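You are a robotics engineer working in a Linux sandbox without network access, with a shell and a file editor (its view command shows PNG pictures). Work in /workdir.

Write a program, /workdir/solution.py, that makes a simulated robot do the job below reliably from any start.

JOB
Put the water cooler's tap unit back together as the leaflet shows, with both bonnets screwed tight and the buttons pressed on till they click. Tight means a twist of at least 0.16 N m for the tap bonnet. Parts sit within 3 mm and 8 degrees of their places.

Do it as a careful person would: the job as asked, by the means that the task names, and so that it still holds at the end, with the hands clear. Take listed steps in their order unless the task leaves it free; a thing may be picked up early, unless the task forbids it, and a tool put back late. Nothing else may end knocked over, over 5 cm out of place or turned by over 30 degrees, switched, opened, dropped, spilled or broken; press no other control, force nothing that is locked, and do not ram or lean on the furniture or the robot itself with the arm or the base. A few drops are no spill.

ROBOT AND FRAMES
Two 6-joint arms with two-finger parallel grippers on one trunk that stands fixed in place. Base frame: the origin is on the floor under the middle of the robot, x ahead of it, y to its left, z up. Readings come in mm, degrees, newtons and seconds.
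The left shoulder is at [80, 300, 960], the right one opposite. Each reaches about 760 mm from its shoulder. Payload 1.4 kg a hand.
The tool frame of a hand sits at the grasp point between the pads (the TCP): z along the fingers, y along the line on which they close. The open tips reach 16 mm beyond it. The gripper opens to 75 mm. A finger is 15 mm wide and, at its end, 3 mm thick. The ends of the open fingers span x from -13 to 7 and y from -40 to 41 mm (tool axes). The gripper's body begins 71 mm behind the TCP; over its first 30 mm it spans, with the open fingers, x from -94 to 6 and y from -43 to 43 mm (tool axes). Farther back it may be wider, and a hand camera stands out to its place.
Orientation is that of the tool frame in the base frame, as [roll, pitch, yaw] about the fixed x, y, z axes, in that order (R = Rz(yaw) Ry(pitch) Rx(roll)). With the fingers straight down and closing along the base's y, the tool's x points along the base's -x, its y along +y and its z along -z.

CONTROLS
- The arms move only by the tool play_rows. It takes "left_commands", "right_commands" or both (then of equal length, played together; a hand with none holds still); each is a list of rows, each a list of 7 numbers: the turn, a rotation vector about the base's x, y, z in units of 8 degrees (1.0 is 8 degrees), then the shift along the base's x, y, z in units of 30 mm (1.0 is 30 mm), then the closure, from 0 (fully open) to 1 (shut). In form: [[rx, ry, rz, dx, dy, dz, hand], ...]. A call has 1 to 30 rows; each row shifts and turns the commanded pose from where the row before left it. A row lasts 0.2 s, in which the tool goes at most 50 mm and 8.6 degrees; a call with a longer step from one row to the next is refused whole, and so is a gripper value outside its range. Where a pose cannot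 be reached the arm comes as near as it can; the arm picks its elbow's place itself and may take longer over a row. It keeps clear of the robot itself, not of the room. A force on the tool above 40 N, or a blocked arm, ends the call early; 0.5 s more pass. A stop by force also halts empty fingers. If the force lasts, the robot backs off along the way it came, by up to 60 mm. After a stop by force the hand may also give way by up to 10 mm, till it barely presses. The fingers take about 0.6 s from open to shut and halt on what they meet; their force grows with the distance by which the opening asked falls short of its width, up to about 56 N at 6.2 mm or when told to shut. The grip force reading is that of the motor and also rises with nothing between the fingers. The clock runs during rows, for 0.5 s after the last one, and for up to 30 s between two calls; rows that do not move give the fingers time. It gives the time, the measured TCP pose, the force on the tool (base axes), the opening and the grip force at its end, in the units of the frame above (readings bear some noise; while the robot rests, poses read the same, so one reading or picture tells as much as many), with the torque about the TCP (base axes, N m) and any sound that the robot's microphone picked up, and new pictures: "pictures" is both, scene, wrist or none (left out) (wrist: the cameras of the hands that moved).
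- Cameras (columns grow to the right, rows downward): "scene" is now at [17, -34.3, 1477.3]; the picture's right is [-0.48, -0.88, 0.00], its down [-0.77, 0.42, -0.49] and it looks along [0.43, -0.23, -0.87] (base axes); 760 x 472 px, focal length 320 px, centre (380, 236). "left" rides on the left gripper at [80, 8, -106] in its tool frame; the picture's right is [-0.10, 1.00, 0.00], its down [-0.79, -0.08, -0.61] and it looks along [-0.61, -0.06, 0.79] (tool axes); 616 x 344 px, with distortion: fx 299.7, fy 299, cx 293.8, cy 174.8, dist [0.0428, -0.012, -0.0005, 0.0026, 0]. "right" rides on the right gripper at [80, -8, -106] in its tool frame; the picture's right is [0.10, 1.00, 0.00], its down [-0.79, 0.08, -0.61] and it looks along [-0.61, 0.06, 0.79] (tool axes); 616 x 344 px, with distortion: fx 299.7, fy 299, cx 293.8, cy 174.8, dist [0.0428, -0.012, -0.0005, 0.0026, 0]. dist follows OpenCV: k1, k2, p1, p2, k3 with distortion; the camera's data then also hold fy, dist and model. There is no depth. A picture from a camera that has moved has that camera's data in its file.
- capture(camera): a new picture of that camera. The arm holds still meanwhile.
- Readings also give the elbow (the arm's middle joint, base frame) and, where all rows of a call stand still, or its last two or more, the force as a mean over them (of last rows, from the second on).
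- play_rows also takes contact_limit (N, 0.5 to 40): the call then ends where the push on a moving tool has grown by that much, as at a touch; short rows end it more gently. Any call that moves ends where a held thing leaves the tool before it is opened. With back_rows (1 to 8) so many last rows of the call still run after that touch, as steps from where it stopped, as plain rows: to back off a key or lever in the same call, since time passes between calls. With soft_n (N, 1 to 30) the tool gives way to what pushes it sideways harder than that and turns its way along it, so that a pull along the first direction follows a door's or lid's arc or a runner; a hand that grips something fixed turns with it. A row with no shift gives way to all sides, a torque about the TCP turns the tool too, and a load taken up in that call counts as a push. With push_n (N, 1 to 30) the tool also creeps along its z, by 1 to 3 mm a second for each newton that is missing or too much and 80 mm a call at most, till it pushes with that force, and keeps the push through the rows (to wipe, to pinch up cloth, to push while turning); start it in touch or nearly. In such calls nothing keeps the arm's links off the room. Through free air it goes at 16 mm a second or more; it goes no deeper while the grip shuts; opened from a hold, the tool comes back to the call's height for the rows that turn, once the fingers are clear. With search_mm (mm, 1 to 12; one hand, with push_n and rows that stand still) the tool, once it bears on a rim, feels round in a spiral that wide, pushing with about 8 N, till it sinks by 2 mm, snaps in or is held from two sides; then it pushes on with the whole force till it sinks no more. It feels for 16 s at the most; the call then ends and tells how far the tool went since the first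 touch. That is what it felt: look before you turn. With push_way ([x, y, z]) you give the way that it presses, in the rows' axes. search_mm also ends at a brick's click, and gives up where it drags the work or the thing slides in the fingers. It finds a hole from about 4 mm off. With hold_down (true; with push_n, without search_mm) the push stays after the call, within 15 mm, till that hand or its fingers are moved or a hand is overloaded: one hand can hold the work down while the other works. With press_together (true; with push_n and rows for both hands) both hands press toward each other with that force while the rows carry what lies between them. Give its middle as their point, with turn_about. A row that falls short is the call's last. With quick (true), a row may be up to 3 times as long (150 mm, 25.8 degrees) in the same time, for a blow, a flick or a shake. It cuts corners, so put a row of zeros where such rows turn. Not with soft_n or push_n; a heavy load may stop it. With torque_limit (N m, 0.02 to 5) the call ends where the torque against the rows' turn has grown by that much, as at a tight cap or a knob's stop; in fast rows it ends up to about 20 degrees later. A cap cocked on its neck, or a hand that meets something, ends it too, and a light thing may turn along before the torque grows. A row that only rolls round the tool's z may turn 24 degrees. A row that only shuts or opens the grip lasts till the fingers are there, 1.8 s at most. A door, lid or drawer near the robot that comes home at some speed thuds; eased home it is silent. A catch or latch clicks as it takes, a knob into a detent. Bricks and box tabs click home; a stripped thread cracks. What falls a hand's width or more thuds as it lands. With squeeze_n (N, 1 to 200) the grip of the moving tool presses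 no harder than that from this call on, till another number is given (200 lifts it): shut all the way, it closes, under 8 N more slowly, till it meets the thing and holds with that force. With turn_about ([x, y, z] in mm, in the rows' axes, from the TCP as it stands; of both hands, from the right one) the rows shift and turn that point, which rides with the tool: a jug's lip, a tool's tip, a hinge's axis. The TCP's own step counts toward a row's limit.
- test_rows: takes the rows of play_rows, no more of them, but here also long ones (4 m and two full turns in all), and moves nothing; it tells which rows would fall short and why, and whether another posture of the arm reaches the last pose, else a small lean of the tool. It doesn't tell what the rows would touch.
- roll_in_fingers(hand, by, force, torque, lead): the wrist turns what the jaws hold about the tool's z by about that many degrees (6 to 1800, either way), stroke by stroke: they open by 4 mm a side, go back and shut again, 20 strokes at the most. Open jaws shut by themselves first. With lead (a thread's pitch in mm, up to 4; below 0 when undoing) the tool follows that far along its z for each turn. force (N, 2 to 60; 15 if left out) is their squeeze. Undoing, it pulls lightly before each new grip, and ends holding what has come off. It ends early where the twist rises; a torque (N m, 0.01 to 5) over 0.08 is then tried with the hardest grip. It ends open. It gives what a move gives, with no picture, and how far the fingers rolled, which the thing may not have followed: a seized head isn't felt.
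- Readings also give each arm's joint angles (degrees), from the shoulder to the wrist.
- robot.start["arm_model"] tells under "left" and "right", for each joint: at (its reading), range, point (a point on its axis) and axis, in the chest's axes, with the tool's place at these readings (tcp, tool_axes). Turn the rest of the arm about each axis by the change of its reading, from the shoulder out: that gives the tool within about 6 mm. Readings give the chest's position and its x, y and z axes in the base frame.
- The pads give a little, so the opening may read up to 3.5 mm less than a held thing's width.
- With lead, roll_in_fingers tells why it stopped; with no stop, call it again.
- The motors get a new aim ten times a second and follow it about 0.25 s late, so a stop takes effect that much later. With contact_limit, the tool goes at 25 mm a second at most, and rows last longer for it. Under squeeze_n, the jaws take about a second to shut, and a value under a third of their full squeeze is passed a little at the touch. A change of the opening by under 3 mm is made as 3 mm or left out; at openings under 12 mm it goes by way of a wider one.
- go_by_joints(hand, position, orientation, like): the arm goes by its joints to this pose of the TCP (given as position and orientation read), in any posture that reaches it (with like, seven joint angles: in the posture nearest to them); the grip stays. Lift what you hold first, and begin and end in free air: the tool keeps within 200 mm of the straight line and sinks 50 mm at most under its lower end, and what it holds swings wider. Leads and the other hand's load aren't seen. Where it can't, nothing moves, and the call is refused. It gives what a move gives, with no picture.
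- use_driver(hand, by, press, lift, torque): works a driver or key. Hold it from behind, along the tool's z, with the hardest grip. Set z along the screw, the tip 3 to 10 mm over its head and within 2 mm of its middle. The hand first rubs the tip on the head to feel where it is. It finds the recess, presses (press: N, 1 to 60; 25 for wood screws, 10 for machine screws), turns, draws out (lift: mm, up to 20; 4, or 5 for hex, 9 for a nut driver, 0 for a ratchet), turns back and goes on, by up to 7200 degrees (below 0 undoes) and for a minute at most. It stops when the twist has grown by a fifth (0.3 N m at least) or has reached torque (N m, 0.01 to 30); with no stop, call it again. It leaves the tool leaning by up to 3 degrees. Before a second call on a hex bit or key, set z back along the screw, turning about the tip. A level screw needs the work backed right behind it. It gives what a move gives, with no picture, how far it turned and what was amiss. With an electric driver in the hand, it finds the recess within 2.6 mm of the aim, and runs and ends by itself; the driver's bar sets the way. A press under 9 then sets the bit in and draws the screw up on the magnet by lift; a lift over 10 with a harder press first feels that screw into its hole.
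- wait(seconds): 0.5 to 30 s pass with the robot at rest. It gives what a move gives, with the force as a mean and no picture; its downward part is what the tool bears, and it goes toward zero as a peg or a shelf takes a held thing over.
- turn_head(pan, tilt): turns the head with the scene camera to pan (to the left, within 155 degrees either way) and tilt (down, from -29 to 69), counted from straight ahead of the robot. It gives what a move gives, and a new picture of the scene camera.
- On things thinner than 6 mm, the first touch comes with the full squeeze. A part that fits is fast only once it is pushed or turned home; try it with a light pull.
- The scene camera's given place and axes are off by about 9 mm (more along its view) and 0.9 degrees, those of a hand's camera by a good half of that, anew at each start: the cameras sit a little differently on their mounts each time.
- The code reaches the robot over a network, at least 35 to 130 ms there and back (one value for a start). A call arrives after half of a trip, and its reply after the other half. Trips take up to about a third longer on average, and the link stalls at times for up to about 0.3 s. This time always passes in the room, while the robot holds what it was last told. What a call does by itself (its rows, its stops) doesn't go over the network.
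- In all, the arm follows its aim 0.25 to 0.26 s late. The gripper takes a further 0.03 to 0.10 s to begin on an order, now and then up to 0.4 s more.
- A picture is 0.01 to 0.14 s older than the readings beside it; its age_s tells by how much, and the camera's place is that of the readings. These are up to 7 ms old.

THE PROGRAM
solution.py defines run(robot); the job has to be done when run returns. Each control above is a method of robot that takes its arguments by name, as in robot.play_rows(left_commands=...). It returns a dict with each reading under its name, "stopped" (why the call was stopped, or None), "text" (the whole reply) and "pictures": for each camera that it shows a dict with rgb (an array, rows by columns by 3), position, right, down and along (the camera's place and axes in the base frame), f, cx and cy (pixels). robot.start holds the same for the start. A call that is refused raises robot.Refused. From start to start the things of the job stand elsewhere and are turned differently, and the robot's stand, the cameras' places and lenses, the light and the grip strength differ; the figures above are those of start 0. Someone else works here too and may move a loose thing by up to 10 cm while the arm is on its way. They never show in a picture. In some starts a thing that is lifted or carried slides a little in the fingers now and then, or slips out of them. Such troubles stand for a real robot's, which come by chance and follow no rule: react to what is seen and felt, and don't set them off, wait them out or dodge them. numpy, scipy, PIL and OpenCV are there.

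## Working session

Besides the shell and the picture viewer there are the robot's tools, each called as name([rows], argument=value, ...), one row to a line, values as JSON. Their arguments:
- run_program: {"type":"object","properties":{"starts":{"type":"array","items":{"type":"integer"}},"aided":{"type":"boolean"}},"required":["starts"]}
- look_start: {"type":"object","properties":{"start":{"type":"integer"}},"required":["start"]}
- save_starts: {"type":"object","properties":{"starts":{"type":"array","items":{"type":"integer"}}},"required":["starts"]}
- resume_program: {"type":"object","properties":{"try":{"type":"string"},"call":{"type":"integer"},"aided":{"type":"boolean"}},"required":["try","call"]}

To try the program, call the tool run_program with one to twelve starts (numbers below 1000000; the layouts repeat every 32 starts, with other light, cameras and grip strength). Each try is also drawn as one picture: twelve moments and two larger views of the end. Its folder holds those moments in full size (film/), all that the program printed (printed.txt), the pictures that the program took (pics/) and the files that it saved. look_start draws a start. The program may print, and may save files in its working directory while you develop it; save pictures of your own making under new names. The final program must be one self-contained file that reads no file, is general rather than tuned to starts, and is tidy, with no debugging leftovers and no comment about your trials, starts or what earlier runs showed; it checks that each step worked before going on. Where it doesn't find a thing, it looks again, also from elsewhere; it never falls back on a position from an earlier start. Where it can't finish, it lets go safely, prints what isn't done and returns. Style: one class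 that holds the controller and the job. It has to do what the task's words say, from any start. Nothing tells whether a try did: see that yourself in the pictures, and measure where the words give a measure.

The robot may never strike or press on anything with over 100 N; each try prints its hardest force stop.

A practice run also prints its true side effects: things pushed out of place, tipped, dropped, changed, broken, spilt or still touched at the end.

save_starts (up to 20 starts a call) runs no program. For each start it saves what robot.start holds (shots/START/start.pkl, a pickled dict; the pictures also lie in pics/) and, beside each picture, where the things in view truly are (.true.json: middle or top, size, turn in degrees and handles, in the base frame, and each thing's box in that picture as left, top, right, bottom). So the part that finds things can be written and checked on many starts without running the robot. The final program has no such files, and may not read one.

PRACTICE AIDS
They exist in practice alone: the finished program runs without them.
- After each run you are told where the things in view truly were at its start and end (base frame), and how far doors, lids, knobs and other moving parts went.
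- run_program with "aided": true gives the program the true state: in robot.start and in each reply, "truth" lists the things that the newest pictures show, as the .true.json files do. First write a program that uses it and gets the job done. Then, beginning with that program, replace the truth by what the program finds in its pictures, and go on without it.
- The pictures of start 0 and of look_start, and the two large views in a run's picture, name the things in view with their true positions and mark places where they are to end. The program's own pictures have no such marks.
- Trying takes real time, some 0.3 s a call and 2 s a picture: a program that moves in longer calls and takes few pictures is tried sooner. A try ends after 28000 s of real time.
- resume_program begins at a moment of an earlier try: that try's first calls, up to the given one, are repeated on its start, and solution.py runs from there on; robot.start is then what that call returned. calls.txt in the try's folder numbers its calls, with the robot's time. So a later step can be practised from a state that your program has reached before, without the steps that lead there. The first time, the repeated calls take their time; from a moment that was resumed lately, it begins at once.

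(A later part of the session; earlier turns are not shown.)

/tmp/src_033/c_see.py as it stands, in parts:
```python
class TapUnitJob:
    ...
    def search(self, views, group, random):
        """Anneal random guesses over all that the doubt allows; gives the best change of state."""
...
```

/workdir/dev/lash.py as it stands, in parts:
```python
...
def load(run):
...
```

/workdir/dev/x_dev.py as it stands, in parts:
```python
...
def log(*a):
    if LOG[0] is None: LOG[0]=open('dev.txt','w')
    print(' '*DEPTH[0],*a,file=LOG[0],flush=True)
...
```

```bash
cd /workdir && sed -n 1,330p src/f_job.py
```

```text
    # ------------------------------------------------------------ looking

    def observe(self, hand, target, prefer, ranges=(220, 290, 370), room=30, keep_clear=(), below=0.18):
        """Brings a hand's camera to see the target clear of the fingers, along a line that prefer rates high."""
        if hand.opening < 70:
            self.set_opening(hand, 75)
        obstacles, points = np.array([*self.obstacles(hand), *keep_clear]), self.hand_points(hand.opening)
        camera, options = self.local(hand.camera), []
        ray = camera[:3, :3] @ unit(np.array([0, -below, 1]))
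        for distance, lean, swing in product(ranges, range(-24, 61, 12), range(-60, 61, 15)):
            axes = tool_axes(azimuth(target - hand.shoulder) + swing * DEG, lean * DEG)
            frame = pose(axes, target - carry(axes, camera[:3, 3] + distance * ray))
            joints = backward(self.base(hand), frame)
            if self.spare(hand, joints, frame) > 4:
                ease = 1 - 0.05 * joints[4] ** 2 - 0.05 * joints[5] ** 2 - max(55 - joints[2] / DEG, 0) / 100
                options.append((prefer(carry(axes, ray)) * ease / distance ** 0.7, frame, joints))
        failures = 0
        for _, frame, joints in sorted(options, key=lambda option: -option[0]):
            sight = np.linspace((frame @ camera)[:3, 3], target, 60)[:-8]
            if distances(obstacles, sight).min() > 4 and self.clearance(hand, joints, points, obstacles, 70) > room:
                failures += 1
                if self.travel(hand, frame, ROOMS[:2]) or failures == 3:
                    break
        return failures and np.abs(self.miss(hand, frame, PAD)[3:]).max() < 30

    def recheck(self, views, thing, others=()):
        """Fits a thing where it should be and, if that fits badly, where it may have slid to.

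        Returns whether the pictures show it.
        """
        need, before = self.least_support(thing), (self.state, self.doubt.copy())
        support = self.fit(views, [thing, *others], need)
        if not 0 <= support < need + 0.25:
            return support > 0
        after, (self.state, self.doubt) = (self.state, self.doubt), before
        if thing is self.unit:
            self.loosen(thing, (0, 0, 3), (5, 5, 0))
            if views[0].camera.parent.arm:
                drift = views[0].camera.parent.states[6:12]
                self.doubt[drift, drift] += (2 * DRIFT) ** 2
        elif thing.parent.arm:
            self.loosen(thing, (2, 8, 2), (4, 0.4, 4), PAD)
        elif thing.parent is self.unit:
            self.loosen(thing, (6, 6, 2), (2, 2, 4))
        else:
            self.loosen(thing, (0, 0, 10), (8, 8, 0), carry(self.local(thing), thing.model.middle))
        better = max(support, need) + 0.12
        if self.fit(views, [thing, *others], better, 2) >= better and not (thing.parent.arm and self.is_off_pads(thing)):
            return True
        self.state, self.doubt = after
        return support >= need

    def is_off_pads(self, part):
        """Whether a held part is believed to have slid farther than it can without falling."""
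        return np.linalg.norm(carry(self.local(part) @ part.parent.move.grasp.hold, PAD) - PAD) > 4 + part.model.radius / 5

    @staticmethod
    def least_support(thing):
        return 0.35 if thing.name in ('pan', 'spring') else 0.5

    def sight(self, hand):
        """Takes a picture and places the camera by the unit and mat."""
        view = self.look(hand.camera)
        if hand.opening > 4 and not hand.held:
            self.fit([view], hand.fingers)
        self.recheck([view], self.unit, [self.mat])
        return view

    def study(self, part, hands, guide=None):
        """Fits a part to fresh pictures of these hands' cameras. Returns whether they show it."""
        views = [self.sight(hand) for hand in hands]
        if guide:
            self.fit(views, [guide], self.least_support(guide))
        return self.recheck(views, part)

    def look_from_head(self):
        for hand in self.hands:
            self.park(hand)
        return self.open_view('scene', self.take_reply(self.robot.turn_head(pan=0, tilt=58))['pictures']['scene'])

    def look_down(self, target, ranges):
        """Charted pictures, one or none, of a place on the table from above."""
        for hand in sorted(self.hands, key=lambda hand: -hand.side * target[1]):
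            self.park(self.other(hand))
            if not hand.held and self.observe(hand, target, lambda ray: ray[2] ** 2, ranges):
                return [self.chart(self.sight(hand))]
        return []

    def calibrate(self, hand):
        """Learns an arm's errors from pictures of the unit."""
        good = 0
        for x, y, slope in ((-60, 40, 0.6), (0, 0, 0.85), (-40, 90, 0.5), (-100, 0, 0.8), (-60, -40, 0.7)):
            target = carry(self.where(self.unit), [x, y * hand.side, 70])
            if self.observe(hand, target, lambda ray: 1 - abs(ray[2] + slope), (310, 380), 35 if good else 60):
                view = self.look(hand.camera)
                self.fit([view], hand.fingers)
                good += self.fit([view], [self.unit, self.mat], 0.76, 12) >= 0.76
                if good == 2:
                    return
        self.insist(good, f'the {hand.name} camera did not find the unit')

    def survey(self):
        """Finds the unit, the arms' errors and the parts."""
        for _ in range(3):
            overview = self.look_from_head()
            if self.find_mat(overview):
                break
        self.loosen(self.mat, 0, (6, 6, 0))
        views = []
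        for hand in self.hands:
            self.park(self.other(hand))
            self.calibrate(hand)
        for side, (x, y) in product((-1, 1), SURVEY_SPOTS):
            views += self.look_down(carry(self.where(self.mat), [x, y * side, 10]), (310, 380))
        views.append(self.overview())
        for part in self.parts:
            found = self.locate(views, part, RESTS[part.kind][:1])
            if found and found[0][0] > 1.5 and part.kind != 'bonnet':
                self.lay(part, found[0][1], 3, 1.5)
            else:
                self.inspect(views, part, found, RESTS[part.kind][:1])
        for part in self.parts:
            if not part.known:
                self.hunt(part, views)
        self.surveyed = True

    def inspect(self, views, part, found, rests):
        """Looks closely at likely places of a part, and adds the pictures to the views."""
        for _, frame in found:
            close = [] if part.known else self.look_down(carry(frame, part.model.middle), (210, 260, 320))
            views += close
            if close:
                self.confirm(close[0], part, frame, rests)

    def overview(self):
        view = self.look_from_head()
        self.recheck([view], self.unit, [self.mat])
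        return self.chart(view)

    def hunt(self, part, views=()):
        """Looks for a part from more and more places, beginning where it was last seen."""
        mat, last, views = self.where(self.mat), self.where(part)[:3, 3], [*views] or [self.overview()]
        spots = [carry(mat, [x, y * side, 10]) for x, y in SURVEY_SPOTS + SPARE_SPOTS for side in (1, -1)]
        spots = sorted([last * [1, 1, 0] + (TABLE + 10) * Z, *spots], key=lambda spot: np.linalg.norm(spot - last))
        for first in range(0, len(spots), 3):
            for spot in spots[first:first + 3]:
                views += self.look_down(spot, (310, 380))
            self.inspect(views, part, self.locate(views, part, RESTS[part.kind]), RESTS[part.kind])
            if part.known:
                return

    # ------------------------------------------------------------ taking and laying down

    def approach(self, hand, part, hold, opening):
        """Brings the open fingers round a part, looking at it on the way."""
        def goal(distance):
            return self.backed_off(self.where(part) @ hold, distance)

        self.park(self.other(hand))
        self.set_opening(hand, opening)
        self.insist(self.travel(hand, goal(75)) or self.travel(hand, goal(50)), f'found no way to the {part.name}')
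        planned = goal(0)
        for distance in (30, 8, 0):
            if part.parent is self.mat:
                self.loosen(part, 0, (0.5, 0.5, 0))
            if not self.study(part, [hand]) and part.parent is self.mat:
                part.known, doubted, part.doubted = distance < 30, part.doubted, True
                self.insist(doubted, f'the {part.name} has moved')
            self.insist(part.known and np.linalg.norm((goal(0) - planned)[:3, 3]) < 10, f'the {part.name} has moved')
            if distance == 30:
                self.setbacks.append(goal(0))
            self.insist(not distance or self.glide(hand, goal(distance), contact_limit=15), f'the way to the {part.name} is blocked')
            self.settle(hand, goal(distance), PAD, (2, 2, 2, 1.5, 1.5, 1.5) if distance else (1.5, 1.5, 1.5, 0.8, 0.8, 0.8), 5)
            off = np.abs(self.miss(hand, goal(distance), PAD)[3:]).max()
            self.insist(off < 3 + distance / 5, f'the hand did not reach the {part.name}')

    def grips(self, hand, width):
        return max(width - 4.5, 1) < hand.opening < width + 2

    def shut(self, hand, part, grasp):
        self.set_opening(hand, 0, squeeze_n=SQUEEZE[part.kind])
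        if not self.grips(hand, grasp.width) or SQUEEZE[part.kind] < 200:
            self.set_opening(hand, 0)
        if not self.grips(hand, grasp.width):
            self.set_opening(hand, max(hand.opening + 3, grasp.width) + 2 * GAP)
            self.insist(False, f'the fingers missed the {part.name}')

    def take(self, move):
        hand, part, grasp = move.hand, move.part, move.grasp
        self.approach(hand, part, move.spin @ grasp.hold, grasp.width + 2 * self.gap())
        self.shut(hand, part, grasp)
        self.setbacks.pop()
        if part.parent is self.mat:
            part.home, part.doubted = self.local(part), False
        off = inverse(self.where(hand)) @ self.where(part) @ move.spin @ grasp.hold
        centred = pose(turn(Y * rotation_vector(off)[1]), carry(off, PAD) * [1, 0, 1]) @ shift(*-PAD)
        self.put(part, hand, self.where(hand) @ centred @ inverse(grasp.hold), (0.7, 1.5, 0.7), (0.6, 0.25, 0.6), PAD)
        hand.held, hand.move = part, move
        self.carry_on(move, self.glide(hand, shift(z=20) @ self.where(hand)))
        self.glide(hand, self.backed_off(self.where(hand), 30))
        self.carry_on(move, True)
        self.study(part, [hand])

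    def drag(self, move):
        """Hooks a fingertip over a part's rear edge and draws it over the table."""
        hand, part = move.hand, move.part
        self.approach(hand, part, move.hold, DRAG_OPENING)
        part.drags += 1
        self.press(hand, 3, move.tip)
        path = self.line(hand, shift(*move.pull) @ move.sink @ self.where(part) @ move.hold, stride=2.5)
        self.insist(not np.isnan(path).any(), 'the drag is out of reach')
        self.follow(hand, path, learn=False, lead=np.array([self.bend(hand, joints, 1.5, move.tip) for joints in path]))
        self.let_up(hand)
        self.lay(part, shift(*move.pull) @ self.where(part), 0, 0)
        self.glide(hand, shift(*-0.1 * move.pull + 45 * Z) @ self.where(hand), learn=False)
        part.known = False

    def carry_on(self, move, arrived):
        """Checks a stage of a carry, and allows for a little sliding in the fingers."""
        self.insist(self.grips(move.hand, move.grasp.width), f'the {move.part.name} slipped out')
        self.insist(arrived, f'the way with the {move.part.name} is blocked')
        self.loosen(move.part, (0.2, 1, 0.2), (0.4, 0.05, 0.4), PAD)

    def destination(self, move):
        """Where the part is to go. A seat follows the part that it rests on or slides over."""
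        if move.side is None:
            return self.where(self.mat) @ move.target
        frame = np.eye(4)
        if move.guide:
            guide = self.local(move.guide)
            top = carry(guide, Z * move.guide.model.corners[:, 2].max())
            frame = shift(top[0], top[1] - move.side * TAP_SPACING) @ turn(Z * azimuth(guide[:3, 0]) * (not move.side))
        return self.where(self.unit) @ frame @ move.aside @ move.target

    def goal(self, move, height):
        return shift(z=height) @ self.destination(move) @ inverse(self.local(move.part))

    def foot(self, move):
        """The point of a held part that leads the way, in the tool's frame."""
        return carry(self.local(move.part), move.toe)

    def height(self, move):
        return carry(self.where(move.part) - self.destination(move), move.toe)[2]

    def release(self, move, frame, parent, turns, shifts):
        """Opens the fingers round a part that is then expected at frame, and draws back."""
        hand = move.hand
        self.put(move.part, parent, frame, turns, shifts)
        hand.held = None
        self.set_opening(hand, max(hand.opening, move.grasp.width) + 2 * GAP - 2)
        self.withdraw(hand)

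    def withdraw(self, hand):
        if not self.glide(hand, self.backed_off(self.where(hand), 50)):
            self.get_clear(hand)

    def lay_down(self, move):
        hand, part = move.hand, move.part
        self.park(self.other(hand))
        self.carry_on(move, self.travel(hand, self.goal(move, 40)))
        self.study(part, [hand])
        self.carry_on(move, self.glide(hand, self.goal(move, 10)))
        self.study(part, [hand])
        self.settle(hand, self.goal(move, 4), PAD, (1.5, 1.5, 3, 3, 3, 1), 4)
        self.lower(move, -0.5, 3)
        level = self.destination(move)
        self.release(move, shift(*(self.where(part) - level)[:2, 3]) @ level, self.mat, (0, 0, 3), (2, 2, 0.2))
        self.study(part, [hand])

    # ------------------------------------------------------------ seating

    def watch(self, move):
        """Looks at the part and its seat with both hands' cameras. The grille hides too much of the pan."""
        if move.end and move.hand.held:
            self.loosen(move.part, (0.3, 2, 0.3), (3, 0.3, 3), PAD)
        return self.study(move.part, self.hands, None if move.part.kind == 'grille' else move.guide)

    def post_observer(self, move):
        hand, target = move.hand, self.destination(move)[:3, 3] + Z * min(SEATS[move.part.kind][1], 30)
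        across, steep = unit(carry(self.where(hand), PAD) - self.where(hand.camera)[:3, 3]), not move.side
        keep_clear = [bounds(self.goal(move, 0), piece.corners) for piece in PALM.pieces + STALK.pieces]
        self.observe(self.other(hand), target, lambda ray: (1 - (ray @ across) ** 2) * np.hypot(*ray[:2]) ** 0.5
                     * (min(-ray[2], 0.7) if steep else 1), keep_clear=keep_clear, below=0.32 if move.end else 0.18)

    def align(self, move, height):
        """Holds the part over its seat, till fresh pictures no longer change the aim."""
        allowed = (0.7, 1.5, 0.4, 0.8, 0.8, 1.2) if move.end else (1.5, 1.5, 8, 0.35, 0.35, 1.2)
        places = []
        for _ in range(5):
            before = self.miss(move.hand, self.goal(move, height), self.foot(move))
            self.watch(move)
            places.append(self.local(self.unit))
            self.insist(self.unit_shift(places[0]) < 5, f'the hand with the {move.part.name} pushes the unit')
            change = self.miss(move.hand, self.goal(move, height), self.foot(move)) - before
            self.settle(move.hand, self.goal(move, height), self.foot(move), allowed)
            if np.hypot(*change[3:5]) < (1.2 if move.end else 0.7) and np.hypot(*before[3:5]) < 2:
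                break

    def unit_shift(self, start):
        """How far either end of the unit has slid from an earlier pose on the mat."""
        return np.linalg.norm(carry(self.local(self.unit) - start, [-80 * Y, 80 * Y]), axis=1).max()

    @staticmethod
    def allowance(move, play):
        return (1, 2, 0.5, play, play, 1.2) if move.part.model.radius > 50 else (2, 2, 8, play, play, 1.2)

    def lower(self, move, height, play=0.5):
        """Sinks the part in short steps, which keeps the push light, till it is at height or sinks no more."""
        stalls = 0
        while stalls < 2 and self.height(move) > height + 0.6:
            before = self.height(move)
            goal = self.goal(move, max(before - 4.5, height - 1 - stalls))
            self.nudge(move.hand, goal, self.foot(move), self.allowance(move, play), learn=False)
            self.insist(self.grips(move.hand, move.grasp.width), f'the {move.part.name} slipped out')
            stalls = stalls + 1 if self.height(move) > before - 0.7 else 0

    def feel(self, move):
        """Slides a part that stays on a rim round its aim with a light push. Returns whether it sank in."""
        hand, foot, rim = move.hand, self.foot(move), self.height(move)
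        across = self.where(hand)[:3, 1] * [1, 1, 0]
        for along, aside in FEELS:
            goal = shift(*along * np.cross(across, Z) + aside * across) @ self.goal(move, self.height(move))
            push = self.bend(hand, self.true_joints(hand), 4 if move.part.kind == 'bonnet' else 2.5, foot)
            self.nudge(hand, goal, foot, self.allowance(move, 0.5), learn=False, lead=push)
            self.insist(self.grips(hand, move.grasp.width), f'the {move.part.name} slipped out')
            if self.height(move) < rim - 2.3:
                move.aside = shift(*-self.miss(hand, self.goal(move, 0), foot)[3:5] / 2) @ move.aside
                return True
        self.let_up(hand)
```

```bash
cd /workdir && sed -n 331,640p src/f_job.py
```

```text
        return False

    def insert(self, move):
        """Lowers a part till it has entered its seat, feeling for the way in wherever it catches."""
        for _ in range(3):
            self.lower(move, 0)
            if self.height(move) < ENTERED[move.part.kind] or not self.feel(move):
                break
        return self.height(move) < ENTERED[move.part.kind]

    @staticmethod
    def choose_corner(move):
        """Lets a long part lead with its front corner at the hand's end."""
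        along = carry(move.target @ move.grasp.hold, PAD)[1]
        move.end = np.sign(along) if abs(along) > 10 else move.hand.side
        sole = move.part.model.corners[move.part.model.corners[:, 2] < 1].max(0)
        move.toe = sole * [-1, move.end, 0] * np.sign(move.target[1, 1])

    @staticmethod
    def aim(move, back, inward, roll, yaw):
        """Aims the leading point back and inward of its place, with the other end raised and swung back (degrees)."""
        toe = carry(move.target, move.toe)
        move.aside = shift(*toe + [back, -move.end * inward, 0]) @ turn(move.end * np.array([-roll, 0, yaw]) * DEG) @ shift(*-toe)

    def slot_in(self, move):
        """Sinks a long part by one corner, slides that to the end wall and then lets the other end down.

        Once the wall is felt, the aim stays just behind it, since a harder push makes the corner climb.
        """
        (back, _, floor), hand, foot, inward = ENTRIES[move.part.kind], move.hand, self.foot(move), -2.5
        self.lower(move, floor, 1)
        for roll in (3, 2, -0.3):
            self.aim(move, back, inward, roll, 0.5)
            goal = self.goal(move, max(self.height(move) - 3, floor - 1))
            self.nudge(hand, goal, foot, self.allowance(move, 1), learn=False)
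            self.settle(hand, goal, foot, (0.5, 2, 0.6, 1.2, 1.6, 1.6), 1, learn=False)
            inward += max(move.end * self.miss(hand, goal, foot)[4] - 1, 0)

    def tuck(self, move):
        """Draws a tilted tray part forward till its low edge is at the rim, so that it falls in squarely."""
        allowed = (0.6, 2, 0.3, 0.5, 1.2, 1.2) if move.end else (2, 2, 8, 0.5, 0.5, 1)
        if move.end:
            self.watch(move)
        for pull in (1, 2):
            self.aim(move, -pull * TUCKS[move.part.kind], -0.4, -0.2, 0)
            goal = self.goal(move, max(self.height(move) - 1, ENTRIES[move.part.kind][2] + 0.5))
            self.settle(move.hand, goal, self.foot(move), allowed, 2, learn=False)
            blocked = self.miss(move.hand, goal, self.foot(move))[3] < -2.2
            self.watch(move)
            if blocked or self.low_edge(move)[:, 0].max() < 0.7:
                break

    def low_edge(self, move):
        """For each end of a held part, how far its lowest front point is behind and above its place."""
        corners = move.part.model.corners[move.part.model.corners[:, 2] < 3]
        home = self.destination(move) @ inverse(move.aside @ move.target) @ seat(move.part.kind, move.side)
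        placed = carry(inverse(home) @ self.where(move.part), corners)
        left = placed[:, 1] > placed[:, 1].mean()
        return np.array([placed[left].min(0), placed[~left].min(0)])[:, ::2] - corners.min(0)[::2]

    def is_home(self, move):
        """Whether a held part has clicked, or has sunk into its seat at both ends."""
        if move.part.kind == 'button':
            return 'snap' in self.sounds
        behind, above = self.low_edge(move).T
        highest, farthest = HOME[move.part.kind]
        return above.max() < highest and -max(farthest, 4) < behind.min() and behind.max() < farthest

    def mate(self, move):
        """Brings a held part home, trying again where it stays on a rim."""
        hand, part, depth = move.hand, move.part, SEATS[move.part.kind][1]
        if part.model.radius > 50:
            self.choose_corner(move)
        self.aim(move, *ENTRIES.get(part.kind, (0, 0))[:2], 3, 0.5)
        self.park(self.other(hand))
        self.carry_on(move, any(self.travel(hand, self.goal(move, depth + rise)) for rise in (22, 14, 7)))
        self.study(part, [hand])
        self.carry_on(move, self.glide(hand, self.goal(move, depth + 6)))
        self.post_observer(move)
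        self.setbacks.append(self.goal(move, 0))
        start, entry = self.local(self.unit), move.aside
        for _ in range(4):
            move.aside, self.sounds = entry, ''
            self.align(move, depth + 3)
            if part.kind == 'bonnet':
                self.lower(move, 22, 1)
                self.align(move, 20)
            if move.end:
                self.slot_in(move)
            elif self.insert(move):
                for force in PRESSES.get(part.kind, ()):
                    if 'snap' not in self.sounds:
                        self.press(hand, force, self.foot(move))
            self.let_up(hand)
            self.loosen(self.unit, (0, 0, 0.2), (0.3, 0.3, 0))
            self.doubt[hand.states[6:12], hand.states[6:12]] += BACKLASH ** 2
            if move.side and move.guide:
                self.loosen(move.guide, (0, 0, 0.1), (0.3, 0.3, 0))
            self.carry_on(move, True)
            self.tuck(move) if part.kind in TUCKS else self.watch(move)
            if self.is_home(move):
                return
            self.carry_on(move, self.glide(hand, shift(z=depth + 5 - self.height(move)) @ self.where(hand), learn=False))
            self.insist(self.unit_shift(start) < 10, f'the {part.name} drags the unit')
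        self.insist(False, f'the {part.name} did not go home')

    def misplacement(self, part, side):
        """How far a part is from its seat: sideways and upward in mm, and its tilt in degrees."""
        off = inverse(self.where(self.unit) @ seat(part.kind, side)) @ self.where(part)
        middle = carry(off, part.model.middle) - part.model.middle
        return np.array([np.hypot(*middle[:2]), middle[2], np.arccos(min(off[2, 2], 1)) / DEG])

    def leave_seated(self, move):
        """Lets go of a part on its seat and checks that it sits."""
        part, frame = move.part, self.where(self.unit) @ seat(move.part.kind, move.side)
        big = part.model.radius > 50
        self.release(move, frame, self.unit, (2, 1.5, 0.5) if big else (3, 3, 0), (0.8, 0.8, 1.5))
        seen = self.watch(move)
        if not seen:
            self.observe(move.hand, frame[:3, 3] + 15 * Z, lambda ray: 1 - abs(ray[2] + 0.6))
            part.known = self.study(part, [move.hand])
        self.insist(part.known, f'the {part.name} fell off its seat')
        self.insist((self.misplacement(part, move.side) < SITS[part.kind]).all(), f'the {part.name} sits askew')
        if part.kind == 'pan':
            self.put(part, self.unit, frame @ shift(-PAN_PLAY), (0, 0, 0.15), (0.3, 0.5, 0.05))

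    # ------------------------------------------------------------ screwing

    def twist(self, hand, part, angle, step, force, limit):
        """Turns the gripped bonnet clockwise, pressing it down. Gives the angle reached and whether it jammed."""
        axis, start = shift(*self.where(part)[:3, 3]), self.where(hand)
        path = [backward(self.base(hand), axis @ turn(-Z * turned) @ inverse(axis) @ start)
                for turned in np.linspace(0, angle, int(np.ceil(angle / DEG / step - 0.01)) + 1)]
        self.insist(not np.isnan(path).any(), 'the turn is out of reach')
        self.press(hand, force, PAD)
        bends = np.array([self.bend(hand, joints, force, PAD) for joints in path[1:]])
        done = self.follow(hand, path[1:], learn=False, lead=bends, torque_limit=limit)
        self.let_up(hand)
        return -rotation_vector(self.where(hand) @ inverse(start))[2], not done

    def start_thread(self, move):
        """Gives the bonnet its first turn as far as there is room, then lets go."""
        hand, part = move.hand, move.part
        self.park(self.other(hand))
        axis, obstacles, angle = shift(*self.where(part)[:3, 3]), self.obstacles(hand), 0
        while angle < 60 * DEG and self.rate_pose(hand, axis @ turn(-Z * (angle + 10 * DEG)) @ inverse(axis) @ self.where(hand),
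                                                  STROKE_OPENING, obstacles):
            angle += 10 * DEG
        if angle:
            self.twist(hand, part, angle, 2, 5, 0.2)
        self.release(move, self.where(self.unit) @ shift(z=7) @ seat('bonnet', move.side), self.unit, (1, 1, 0), (0.4, 0.4, 2))

    def screw(self, part, side):
        """Turns a bonnet down stroke by stroke, till a fresh grip can't turn it any farther."""
        hand, grasp, first, last = self.plan_strokes(part)

        def tool(spin):
            return shift(*self.where(part)[:3, 3]) @ turn(Z * spin) @ grasp.hold

        self.approach(hand, part, inverse(self.where(part)) @ tool(first), STROKE_OPENING)
        jammed, total = False, 0
        while total < 5.5 * 2 * np.pi:
            self.shut(hand, part, grasp)
            yaw = azimuth(self.local(self.unit)[:3, 0])
            if jammed:
                turned, tight = self.twist(hand, part, 12 * DEG, 0.6, 8, 0.28)
            else:
                turned, tight = self.twist(hand, part, first - last, 3, 6, 0.18)
            total += max(turned, 20 * DEG)
            self.set_opening(hand, STROKE_OPENING)
            self.loosen(self.unit, (0, 0, 1.5 if jammed or tight else 0.3), (0.4, 0.4, 0), carry(self.local(self.unit), self.local(part)[:3, 3]))
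            self.loosen(part, 0, (0, 0, 0.5))
            if jammed or tight:
                self.study(part, [hand])
            dragged = yaw - azimuth(self.local(self.unit)[:3, 0]) > 2 * DEG
            if (jammed and tight or dragged) and self.misplacement(part, side)[1] < 1.5:
                self.withdraw(hand)
                return
            jammed = tight and not jammed
            now = azimuth((self.where(hand) @ inverse(grasp.hold))[:3, 0])
            back = [backward(self.base(hand), tool(spin)) for spin in np.linspace(now, first, int(abs(first - now) / DEG / 6) + 2)[1:]]
            self.insist(not np.isnan(back).any() and self.follow(hand, back), 'the way round the bonnet is blocked')
            self.study(part, [hand])
            self.settle(hand, tool(first), PAD, (1.5, 1.5, 5, 0.8, 0.8, 1.5), 3)
        self.insist(False, 'the bonnet does not get tight')

    # ------------------------------------------------------------ the job

    def get_clear(self, hand):
        """Draws a hand that is close to something back along the line that gains the most room."""
        points, obstacles, here = self.hand_points(hand.opening, hand.held), self.obstacles(hand), self.where(hand)
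        now, options = self.clearance(hand, self.true_joints(hand), points, obstacles), []
        goals = [self.backed_off(here, 45), shift(z=30) @ here, shift(*-40 * here[:3, 2]) @ here, shift(-40) @ here]
        for merit, goal in zip((3, 6 if hand.held else 0, 0, -3), goals):
            path = self.line(hand, goal)
            if not np.isnan(path).any():
                room = [self.clearance(hand, joints, points, obstacles, 20) for joints in path]
                options.append((merit + np.mean(room) + 5 * min(min(room) - now, 0), goal))
        merit, goal = max(options, key=lambda option: option[0], default=(now, here))
        if now < 15 and merit > now + 1:
            self.glide(hand, goal, learn=False)

    def recover(self):
        """After trouble: gets both hands clear, and lays down what is still held if there is a place for it."""
        for hand in self.hands:
            if hand.held and not self.grips(hand, hand.move.grasp.width):
                if hand.opening > 1.5:
                    self.let_go(hand)
                self.put(hand.move.part, self.mat, self.where(hand.move.part), 0, 0)
                hand.move.part.known, hand.held = False, None
            self.get_clear(hand)
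        for hand in self.hands:
            if hand.held:
                self.park(self.other(hand))
                stop = self.plan_stop(hand)
                if stop:
                    self.lay_down(stop)

    def let_go(self, hand):
        """Last resort for a held part: straight down till it rests on something."""
        drop = carry(self.where(hand.held), hand.held.model.corners)[:, 2].min() - TABLE
        self.glide(hand, shift(z=-drop) @ self.where(hand), learn=False, contact_limit=6)
        self.release(hand.move, self.where(hand.held), self.mat, 0, 0)

    def fetch(self, name, side):
        """Takes a part for a step. Gives the carry that it is on, or None where it had to be dragged free first."""
        parts = [part for part in self.parts if part.name == name and not any(part is other for other in self.placed.values())]
        for part in parts:
            if not part.known:
                self.hunt(part)
        parts = [part for part in parts if part.parent is self.unit and part.known] or [part for part in parts if part.known]
        self.insist(parts, f'the {name} is not to be seen')
        for hand in self.hands:
            self.park(hand)
        move = self.plan(parts, side)
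        if move.pull is not None:
            self.drag(move)
            return None
        self.take(move)
        return move

    def advance(self, name, side):
        """Makes one carry of a step. Returns whether the step is then done."""
        self.recover()
        if not self.surveyed:
            self.survey()
        if (name, side) not in self.placed:
            move = next((hand.move for hand in self.hands if hand.held), None) or self.fetch(name, side)
            if move and move.side is None:
                self.lay_down(move)
            if not move or move.side is None:
                return False
            move.guide = self.placed.get((GUIDES.get(move.part.kind), side))
            self.mate(move)
            self.start_thread(move) if name == 'bonnet' else self.leave_seated(move)
            self.placed[name, side] = move.part
        if name == 'bonnet':
            self.screw(self.placed[name, side], side)
        return True

    def attempt(self, action, *arguments):
        """Gives what the action gives, or None where it runs into trouble."""
        try:
            return action(*arguments)
        except (RuntimeError, self.robot.Refused) as trouble:
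            print(f'Trouble: {trouble}')
            return None

    def install(self, name, side):
        self.setbacks.clear()
        return any(self.attempt(self.advance, name, side) for _ in range(14))

    def __init__(self, robot):
        self.robot, self.placed, self.surveyed, self.leeway, self.setbacks = robot, {}, False, 0, []
        self.set_up_beliefs(robot.start)
        self.set_up_motion(robot.start)

    def run(self):
        self.assemble(STEPS)

    def assemble(self, steps):
        for number, (name, side) in enumerate(steps):
            if not self.install(name, side):
                print('Not done:', ', '.join(name for name, _ in steps[number:]))
                break
        else:
            print('The tap unit is assembled.')
        self.attempt(self.recover)
        for hand in self.hands:
            if hand.held:
                self.attempt(self.let_go, hand)
            self.attempt(self.park, hand)
```

```bash
cd /workdir && cat dev/x_dev.py dev/x_e4.py dev/x_run.py dev/sm.sh dev/lg.sh dev/smoke.py; sed -n 250,281p src/c_see.py; ls runs | tail -30
```

```text
import pickle,time,os,sys,traceback,glob
np.set_printoptions(precision=1,suppress=True,linewidth=220,legacy='1.25')
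NAMES={'drip pan':'pan','drip float':'float','drip grille':'grille','tap seal':'seal','tap plunger':'plunger','tap spring':'spring','tap bonnet':'bonnet','blue tap button':'blue','grey tap button':'grey','cooler tap unit':'unit'}
KEEP=False; LOG=[None]; DEPTH=[0]; SIX=np.array([57.3,57.3,57.3,1,1,1])
def log(*a):
    if LOG[0] is None: LOG[0]=open('dev.txt','w')
    print(' '*DEPTH[0],*a,file=LOG[0],flush=True)
class Wrap:
    def __init__(s,robot,n=0): s.r=robot; s.start=robot.start; s.Refused=robot.Refused; s.n=n; s.truth=list(robot.start.get('truth',[])); s.log=[]; s.lags=[]; s.last=robot.start; s.seen={}
    def __getattr__(s,k):
        f=getattr(s.r,k)
        def g(**a):
            try: r=f(**a)
            except s.Refused as e: log('REFUSED',k,e); raise
            s.n+=1
            if r.get('truth') and r.get('pictures'):
                s.truth=r['truth']
            if 'time_s' in r: s.last=r
            s.log.append((s.n,k,a,{q:v for q,v in r.items() if q not in('pictures','arm_model')}))
            odd=[l for l in r.get('text','').split('\n') if l and not l.startswith(('left','right','time_s','chest','head pan','taken','truth','stops so far'))]
            if odd and k not in('capture','turn_head'): log('!#%d'%s.n,' | '.join(odd)[:200])
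            return r
        return g
def truth_frame(t):
    k=NAMES[t['name']]; c=np.array(t['centre'],float); yaw=t.get('yaw',0)*DEG
    if k=='unit': return shift(*c[:2],740)@turn(Z*(yaw+np.pi/2))@shift(-16.5)
    if k=='bonnet' and abs(t.get('tilt',0))>45: return shift(*c)@turn(Z*yaw)@turn(-Y*np.pi/2)@shift(z=-23)
    return shift(c[0],c[1],t['foot_top_z'][0])@turn(Z*(yaw+np.pi/2)*(k in('pan','grille')))
class Dev(TapUnitJob):
    shots=None; note=''
    def open_view(s,name,picture):
        v=super().open_view(name,picture); v.fits=[]; v.n=s.robot.n; v.note=s.note
        if s.shots is None: s.shots=[]
        s.flush(); s.shots.append(v)
        if KEEP: pickle.dump(dict(name=name,picture=picture,job=s.freeze(),truth=s.robot.truth,note=s.note),open('v%04d.pkl'%v.n,'wb'))
        return v
    def flush(s,keep=1):
        if not keep: pickle.dump(s.robot.log,open('log.pkl','wb')); pickle.dump(s.robot.lags,open('lags.pkl','wb'))
        while s.shots and len(s.shots)>keep:
            v=s.shots.pop(0); g=235/max(60,np.percentile(v.rgb[::4,::4],99))
            im=cv2.resize(cv2.convertScaleAbs(v.rgb,alpha=float(g)),None,fx=2,fy=2,interpolation=cv2.INTER_CUBIC)
            for pixels,normals,offsets,left,strength,ok in {f[-1][:4]:f for f in sorted(v.fits,key=lambda f:float(f[-1].split(':')[1]))}.values():
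                for u,l,st in zip((((pixels+normals*(offsets-left)[:,None]+.5)*2-.5)*8).astype(int).tolist(),left,strength):
                    cv2.circle(im,u,7,(0,255,0) if abs(l)<.8 and st>1.6 else (255,0,255) if st>1.6 else (255,160,0),-1,cv2.LINE_AA,3)
            if v.camera.name!='scene': im=np.ascontiguousarray(im[::-1,::-1])
            cv2.putText(im,'%d %s %s %s'%(v.n,v.camera.name,v.note,' '.join(f[-1] for f in v.fits))[:110],(6,24),0,.7,(255,255,0),2)
            cv2.imwrite('o%04d.jpg'%v.n,im[...,::-1],[1,85])
    def report_fit(s,views,group,traces,owners,pixels,normals,offsets,left,strength,support):
        for view in views:
            k=np.array([t[0] is view for t in traces])[owners]
            if k.any(): view.fits.append((pixels[k],normals[k],offsets[k],left[k],strength[k],'%s:%.2f'%(group[0].name[:4],min(.99,np.mean((abs(left[k])<.8)&(strength[k]>1.6))))))
    def freeze(s):
        return pickle.dumps({k:v for k,v in vars(s).items() if k not in('robot','shots','reply')})
    def checkpoint(s,tag):
        open('ck_%s.pkl'%tag,'wb').write(pickle.dumps((s.robot.n,s.freeze()))); log('CHECKPOINT',tag,'call',s.robot.n,'t',s.robot.last.get('time_s'),'cpu %.0f'%time.process_time())
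    def sd(s,thing,rel=None,at=(0,0,0)):
        J=s.twists(thing)-s.twists(rel); p=carry(s.where(thing),at); J=np.vstack([J[:3]/DEG,J[3:]-skew(p)@J[:3]]); return np.sqrt(np.diag(J@s.doubt@J.T).clip(0))
    def true_of(s,p):
        c=carry(s.where(p),p.model.middle); T=[t for t in s.robot.truth if NAMES.get(t['name'])==p.name.split()[0]]
        if not T: return ''
        t=min(T,key=lambda t:np.linalg.norm(t['centre']-c)); U=[t for t in s.robot.truth if t['name']=='cooler tap unit']; u=(s.where(s.unit)-truth_frame(U[0]))[:3,3] if U and np.linalg.norm((c-s.where(s.unit)[:3,3])[:2])<80 else 0
        return 'd%s t%s'%(c-t['centre']-u,t.get('tilt'))
    def state_of(s,p):
        F=inverse(s.where(s.unit))@s.where(p); return '%s@%s %s ax%s y%.1f %s'%(p.name,p.parent.name,F[:3,3],F[:2,2]/DEG,azimuth(F[:3,0])/DEG,s.true_of(p))
    def study(s,part,hands,guide=None):
        r=super().study(part,hands,guide); V=s.shots[-len(hands):]
        log('#%d'%V[-1].n,' '.join(v.camera.name[0].upper()+' '+' '.join(f[-1][:2]+f[-1][-2:] for f in v.fits if f[-1][:4]!='fing') for v in V),'' if r else 'UNSEEN',s.state_of(part)); return r
    def force(s,h): r=s.reply; return 'F%s T%s op %.1f'%(np.array(r[h.name+'_force']),np.array2string(np.array(r[h.name+'_torque']),precision=2),h.opening)
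    def settle(s,hand,goal,about=(0,0,0),allowed=(1,1,1.5,.7,.7,1),tries=8,**o):
        n=s.robot.n; DEPTH[0]+=100; r=super().settle(hand,goal,about,allowed,tries,**o); DEPTH[0]-=100
        if s.robot.n>n: log('settle',s.robot.n-n,s.miss(hand,goal,about)*SIX,'' if r else 'FAIL')
        return r
    def follow(s,hand,path,learn=True,lead=0,**o):
        P=np.array([s.true_joints(hand),*path]); way=np.tanh(np.diff(P,axis=0)[-1]/(.03*DEG))*(np.ptp(P,axis=0)>.1*DEG); sag,fr,q0=hand.sag.copy(),hand.friction.copy(),hand.joints.copy()
        r=super().follow(hand,path,learn,lead,**o)
        s.robot.lags.append(dict(n=s.robot.n,hand=hand.name,way=way,learn=learn,done=r,span=np.ptp(P,axis=0),sag=sag,fr=fr,q0=q0,q=hand.joints.copy(),aim=backward(hand.shoulder,hand.command),err=P[-1]-s.true_joints(hand)))
        return r
    def nudge(s,hand,goal,about,allowed,**o):
        r=super().nudge(hand,goal,about,allowed,**o)
        if DEPTH[0]<100: log('nudge #%d'%s.robot.n,s.miss(hand,goal,about)*SIX,'h %.1f'%s.height(hand.move) if hand.held else '',s.force(hand))
        return r
    def press(s,hand,force,point,**o):
        r=super().press(hand,force,point,**o)
        if hand.held: log('press',force,'h %.1f'%s.height(hand.move),s.force(hand),s.sounds)
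        return r
    def twist(s,hand,part,angle,step,force,limit):
        n=len(s.robot.log); r=super().twist(hand,part,angle,step,force,limit); q=s.robot.log[-2][3]; U=s.local(s.unit)
        log('twist #%d %.0f of %.0f'%(s.robot.n,r[0]/DEG,angle/DEG),r[1],q[hand.name+'_force'],q[hand.name+'_torque'],'unit',U[:2,3],'%.1f'%(azimuth(U[:3,0])/DEG)); return r
    def find_way(s,hand,goal,wanted):
        t=time.process_time(); r=super().find_way(hand,goal,wanted)
        if not r or wanted<20 or time.process_time()-t>3: log('travel',hand.name,wanted,len(r) if r else 'NONE',s.links(hand,goal)[-1,:3,3],'%.0fs'%(time.process_time()-t))
        return r
    def locate(s,views,part,rests):
        r=super().locate(views,part,rests); log('locate',len(views),part.name,[(round(m,1),carry(f,part.model.middle).round().tolist()) for m,f in r]); return r
    def plan(s,parts,side):
        t=time.process_time(); m=super().plan(parts,side)
        if m.pull is not None: log('PLAN drag',m.part.name,m.hand.name,m.pull,'rating %.1f'%m.rating,(s.where(m.part)@m.hold)[:3,2],m.tip,'%.0fs'%(time.process_time()-t)); return m
        T=m.target
        log('PLAN',m.part.name,m.side,m.hand.name,'grasp',m.number,'lean',m.grasp.lean,'rating %.1f'%m.rating,'to',T[:3,3],T[:3,2],'%.0fs'%(time.process_time()-t)); return m
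    def plan_strokes(s,part):
        r=super().plan_strokes(part); log('STROKES',r[0].name,r[1].lean,r[2]/DEG,r[3]/DEG); return r
    def insist(s,c,trouble):
        if not c: log('TROUBLE #%d'%s.robot.n,trouble)
        super().insist(c,trouble)
    def install(s,name,side):
        s.note=name; s.checkpoint('%s%d'%(name.split()[0],side)); r=super().install(name,side); log('INSTALLED' if r else 'FAILED',name,side); return r
def traced(name):
    base=getattr(TapUnitJob,name)
    def f(s,*a,**k):
        log('>',name,'#%d'%s.robot.n); DEPTH[0]+=1
        try: return base(s,*a,**k)
        finally: DEPTH[0]-=1
    setattr(Dev,name,f)
def _home(s,move):
    part=move.part; r=TapUnitJob.is_home(s,move); c=s.low_edge(move).T
    log('HOME' if r else 'NOTHOME',part.kind,'behind',c[0],'above',c[1],s.state_of(move.guide) if move.guide else ''); return r
Dev.is_home=_home
def _confirm(s,view,part,frame,rests):
    r=TapUnitJob.confirm(s,view,part,frame,rests); log('confirm',r,sorted([f[-1][-4:] for f in view.fits if f[-1][:4]==part.name[:4]])[::-1][:6],s.state_of(part)); return r
Dev.confirm=_confirm
for _n in ('drag','slot_in','feel','tuck','take','mate','lay_down','leave_seated','start_thread','screw','hunt','calibrate'): traced(_n)
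def remodel(j):
    for t in j.things:
        if t.name=='body': t.model=STALK if t.model.corners[:,0].max()>50 else PALM
        elif t.name=='unit': t.model=UNIT
        elif hasattr(t,'kind'): t.model=SHAPES[t.kind]
def thaw(robot,run,tag):
    n,b=pickle.loads(open(glob.glob('/workdir/runs/%s/ck_%s.pkl'%(run,tag))[0],'rb').read()); j=Dev.__new__(Dev); j.robot=Wrap(robot,n); vars(j).update(pickle.loads(b))
    j.reply=robot.start; remodel(j); j.random=np.random.default_rng(1)
    return j
def replay(run,n):
    d=pickle.load(open(glob.glob('/workdir/runs/%s/v%04d.pkl'%(run,n))[0],'rb')); j=Dev.__new__(Dev); vars(j).update(pickle.loads(d['job']))
    remodel(j); cam=j.hands[HANDS.index(d['name'])].camera if d['name']!='scene' else j.eye
    pic=d['picture']; v=SimpleNamespace(camera=cam,rgb=pic['rgb'],given=lens_of(pic),image=edge_image(pic['rgb']),maps={},fits=[])
    return j,v,d
def guarded(j,f):
    try: f()
    except Exception: traceback.print_exc(file=sys.stdout); log(traceback.format_exc())
    j.flush(0); print('calls',j.robot.n,'cpu %.0f'%time.process_time())
KEEP=True
class Drop(Dev):
    armed=False; drops=(); step=None
    def install(s,name,side):
        s.step=(name,side); return super().install(name,side)
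    def go(s,hand,joints,rooms=ROOMS):
        s.armed=bool(hand.held) and s.step in s.drops
        return super().go(hand,joints,rooms)
    def follow(s,hand,path,learn=True,lead=0,**o):
        if not s.armed: return super().follow(hand,path,learn,lead,**o)
        s.armed=False; s.drops.remove(s.step); k=min(len(path),int(s.dice.integers(2,16)))
        super().follow(hand,path[:k]); log('DROP',s.step,k,'of',len(path),s.where(hand.held)[:3,3]-s.where(s.unit)[:3,3])
        s.set_opening(hand,hand.opening+14); s.robot.wait(seconds=1); s.set_opening(hand,0); return False
def run(robot):
    j=Drop(Wrap(robot)); j.dice=np.random.default_rng(int(robot.start['pictures']['scene']['rgb'].sum()))
    j.drops=[STEPS[i] for i in j.dice.choice(len(STEPS),4,replace=False)]; log('drops',j.drops)
    def go():
        for st in STEPS: j.install(*st)
        j.assemble([])
    guarded(j,go)
KEEP=True
def run(robot):
    j=Dev(Wrap(robot)); guarded(j,j.run)
#!/bin/bash
# sm.sh RUN : summary
for d in /workdir/runs/$1*; do echo == $(basename $d) $(tail -1 $d/printed.txt); grep -E "${2:-TROUB|!#|travel|REFUS|NOTHOME|FAILED|Error}" $d/dev.txt | sed -E 's/CHECKPOINT/CK/; s/ +/ /g; s/ d\[.*//; s/rating //; s/ (pan|plunger)@unit.*//' | cut -c1-110; done
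#!/bin/bash
# lg.sh RUN FROM TO : log lines between call numbers
awk -v a=$2 -v b=$3 '{ if (match($0,/#[0-9]+/)) n=substr($0,RSTART+1,RLENGTH-1)+0; if (n>=a && n<=b) print }' /workdir/runs/$1/dev.txt | sed -E 's/ +/ /g; s/\[ /[/g; s/ \]/]/g; s/ T\[[^]]*\]//; s/ op [0-9.]+//; s/(pan|float|grille|seal|plunger|spring|bonnet|button)@/@/' | cut -c1-${4:-150}
import sys,resource
sys.path.insert(0,'/workdir/dev'); from lib import *
exec(job_source())
def log(*a): print(*a)
run=sys.argv[1]; N=[int(f[-8:-4]) for f in sorted(glob.glob('/workdir/runs/%s/v*.pkl'%run))][5:14]; V=[]
for n in N:
    j,v,d=replay(run,n); j.fit([v],[j.unit,j.mat],.5); V.append(j.chart(v))
for p in j.parts:
    f=j.locate(V,p,RESTS[p.kind][:1])
    if f: j.lay(p,f[0][1],3,1.5)
print(resource.getrusage(0).ru_maxrss/1e3,'MB',time.process_time())
                self.state = prior + gain @ weighted @ wanted
                left = wanted - rates @ gains @ (self.state - prior)
        return SimpleNamespace(support=np.mean((np.abs(left) < 0.8) & (strength > 1.6)), state=self.state,
                               learnt=gain @ weighted @ rates @ spread.T, details=(traces, owners, pixels, normals, offsets, left, strength))

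    def fit(self, views, group, need=0.55, tries=1):
        """Matches things to pictures and learns from them if the share of edges found reaches need.

        Returns that share, or -1 where the pictures can't show them.
        """
        sizes = [thing.states[6] for thing in group]
        self.state[sizes] = self.doubt[sizes] = self.doubt[:, sizes] = 0
        self.doubt[sizes, sizes] = 0.25 ** 2
        prior, matches = self.state, []
        for attempt in range(tries):
            start = best.state if attempt % 3 else prior
            self.state = start
            self.state = start + self.search(views, group, np.random.default_rng(attempt))
            matches.append(self.refine(views, group, prior, (6, 5, 4, 3, 3, 2, 1.6)[0 if attempt % 2 else 4:]))
            best = max(matches, key=lambda match: match.support)
            if best.support > 0.82:
                break
        self.state = prior
        if best.support > 0:
            self.report_fit(views, group, *best.details, best.support)
        if best.support >= need:
            self.state = best.state
            self.doubt -= (best.learnt + best.learnt.T) / 2
        return best.support

    def report_fit(self, *details):
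        pass
028_start36
028_start39
029_start32
029_start34
029_start36
029_start39
030_start36
031_start64
031_start66
031_start68
031_start71
031_start74
032_start68
032_start69
032_start71
032_start74
032_start77
033_start69
033_start71
033_start77
033_start89
033_start92
034_start102
034_start105
034_start107
034_start97
034_start99
035_start99
036_start99
037_start99
```

```bash
cd /workdir && export OMP_NUM_THREADS=1 OPENBLAS_NUM_THREADS=1 && cat dev/lib.py && cat > /tmp/slips.py <<'E'
import glob,pickle,re,numpy as np
for d in sorted(glob.glob('/workdir/runs/0[23]*')):
    try: L=pickle.load(open(d+'/log.pkl','rb'))
    except Exception: continue
    last=None
    for i,(n,k,a,r) in enumerate(L):
        if k=='play_rows' and 'squeeze_n' in a: last=(n,r)
        if r.get('stopped') and re.search('left the|leav|slip',str(r['stopped'])):
            h='left' if 'left_commands' in a else 'right'
            print(d[-12:],n,n-last[0],h,str(r['stopped'])[:70],'grasp',np.round(last[1][h+'_position']),'now',np.round(np.array(r[h+'_position'])-last[1][h+'_position']),'dt %.1f'%(r['time_s']-last[1]['time_s']),r.get('heard'))
E
python3 /tmp/slips.py
```

```text
import sys,pickle,time
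sys.path.insert(0,'/workdir/dev')
from mont import load,mont,bright
import numpy as np
np.set_printoptions(precision=2,suppress=True,linewidth=220)
def source(*names): return ''.join(open('/workdir/src/'+n+'.py').read() for n in names)
def overlay(view,fits,sc=2,flip=True):
    import cv2
    im=cv2.resize(bright(view.rgb),None,fx=sc,fy=sc,interpolation=cv2.INTER_CUBIC)
    for pixels,normals,offsets,left,strength in fits:
        for p,n,o,l,s in zip(pixels,normals,offsets,left,strength):
            c=(0,255,0) if abs(l)<.8 and s>1.6 else (255,0,255) if s>1.6 else (255,160,0)
            u=((p+n*(o-l)+.5)*sc-.5); cv2.circle(im,tuple((u*8).astype(int).tolist()),8 if sc<3 else 12,c,-1,cv2.LINE_AA,3)
    return np.ascontiguousarray(im[::-1,::-1]) if flip and view.camera.name!='scene' else im
def plot(Y,w=1500,h=300,labels=None,lim=None,grid=0.5):
    import cv2
    Y=np.array(Y,float); im=np.full((h,w,3),255,np.uint8); lo,hi=lim or (np.nanmin(Y),np.nanmax(Y))
    fy=lambda v:int(h-14-(v-lo)/(hi-lo+1e-9)*(h-24)); fx=lambda i:int(40+i*(w-50)/max(1,len(Y)-1))
    for g in np.arange(np.ceil(lo/grid)*grid,hi,grid): cv2.line(im,(40,fy(g)),(w,fy(g)),(210,210,210),1); cv2.putText(im,f'{g:.1f}',(2,fy(g)+4),0,.4,(0,0,0),1)
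    C=[(255,0,0),(0,160,0),(0,0,255),(230,160,0),(200,0,200),(0,190,190),(0,0,0)]
    for k in range(Y.shape[1]):
        P=np.array([(fx(i),fy(v)) for i,v in enumerate(Y[:,k])]); cv2.polylines(im,[P],False,C[k%7],1,cv2.LINE_AA)
        for p in P: cv2.circle(im,tuple(p.tolist()),2,C[k%7],-1)
    for i,l in enumerate(labels or []): cv2.putText(im,l,(fx(i)-3,h-2),0,.4,(0,0,0),1)
    return im
def job_source(*extra):
    import os
    return source(*[n for n in ['a_geom','b_models','c_see','d_move','e_find','e_plan','f_job'] if os.path.exists(f'/workdir/src/{n}.py')])+'\n'+''.join(open('/workdir/dev/'+e+'.py').read() for e in ('x_dev',)+extra)
/027_start58 1490 4 left stopped in row 9 (left hand): the held thing left the tool; the comman grasp [390. 234. 760.] now [-17.  21.  96.] dt 5.6 None
/031_start64 425 5 right stopped in row 9 (right hand): the held thing left the tool; the comma grasp [503. 147. 782.] now [ 39. -42. 163.] dt 7.1 thud
/031_start68 661 260 right stopped in row 16 (right hand): the held thing left the tool; the comm grasp [ 430. -199.  772.] now [14. 10. 49.] dt 226.8 None
/032_start68 185 4 right stopped in row 6 (right hand): the held thing left the tool; the comma grasp [ 431. -199.  772.] now [39. 12. 46.] dt 5.4 None
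/033_start71 56 7 left stopped in row 3 (left hand): the held thing left the tool; the comman grasp [236.   8. 767.] now [ 46. 259.  26.] dt 17.6 None
/033_start71 217 4 right stopped in row 9 (right hand): the held thing left the tool; the comma grasp [ 234. -203.  768.] now [10. 16. 78.] dt 5.7 None
/033_start71 248 5 right stopped in row 14 (right hand): the held thing left the tool; the comm grasp [260. -52. 776.] now [ 60. -86. 206.] dt 16.3 None
/033_start89 706 1 right stopped in row 4 (right hand): the held thing left the tool; the comma grasp [ 375. -152.  776.] now [ 2. -2. 21.] dt 1.3 None
/033_start89 1003 4 left stopped in row 21 (left hand): the held thing left the tool; the comma grasp [406. -20. 782.] now [18. 98. 55.] dt 8.6 None
034_start105 203 4 right stopped in row 28 (right hand): the held thing left the tool; the comm grasp [ 340. -101.  777.] now [-12. -59.  50.] dt 10.3 None
034_start105 1352 4 right stopped in row 4 (right hand): the held thing left the tool; the comma grasp [413. 122. 758.] now [ 9. -8. 69.] dt 4.3 None
/034_start97 1693 127 right stopped in row 4 (right hand): the held thing left the tool; the comma grasp [ 667. -164.  780.] now [ 0. -1. 22.] dt 141.9 None
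/034_start97 3147 4 left stopped in row 16 (left hand): the held thing left the tool; the comma grasp [ 378. -307.  777.] now [103.  75. 286.] dt 7.3 thud
/034_start97 3205 22 right stopped in row 20 (right hand): the held thing left the tool; the comm grasp [ 520. -271.  754.] now [ 8. 12. 56.] dt 65.3 None
```

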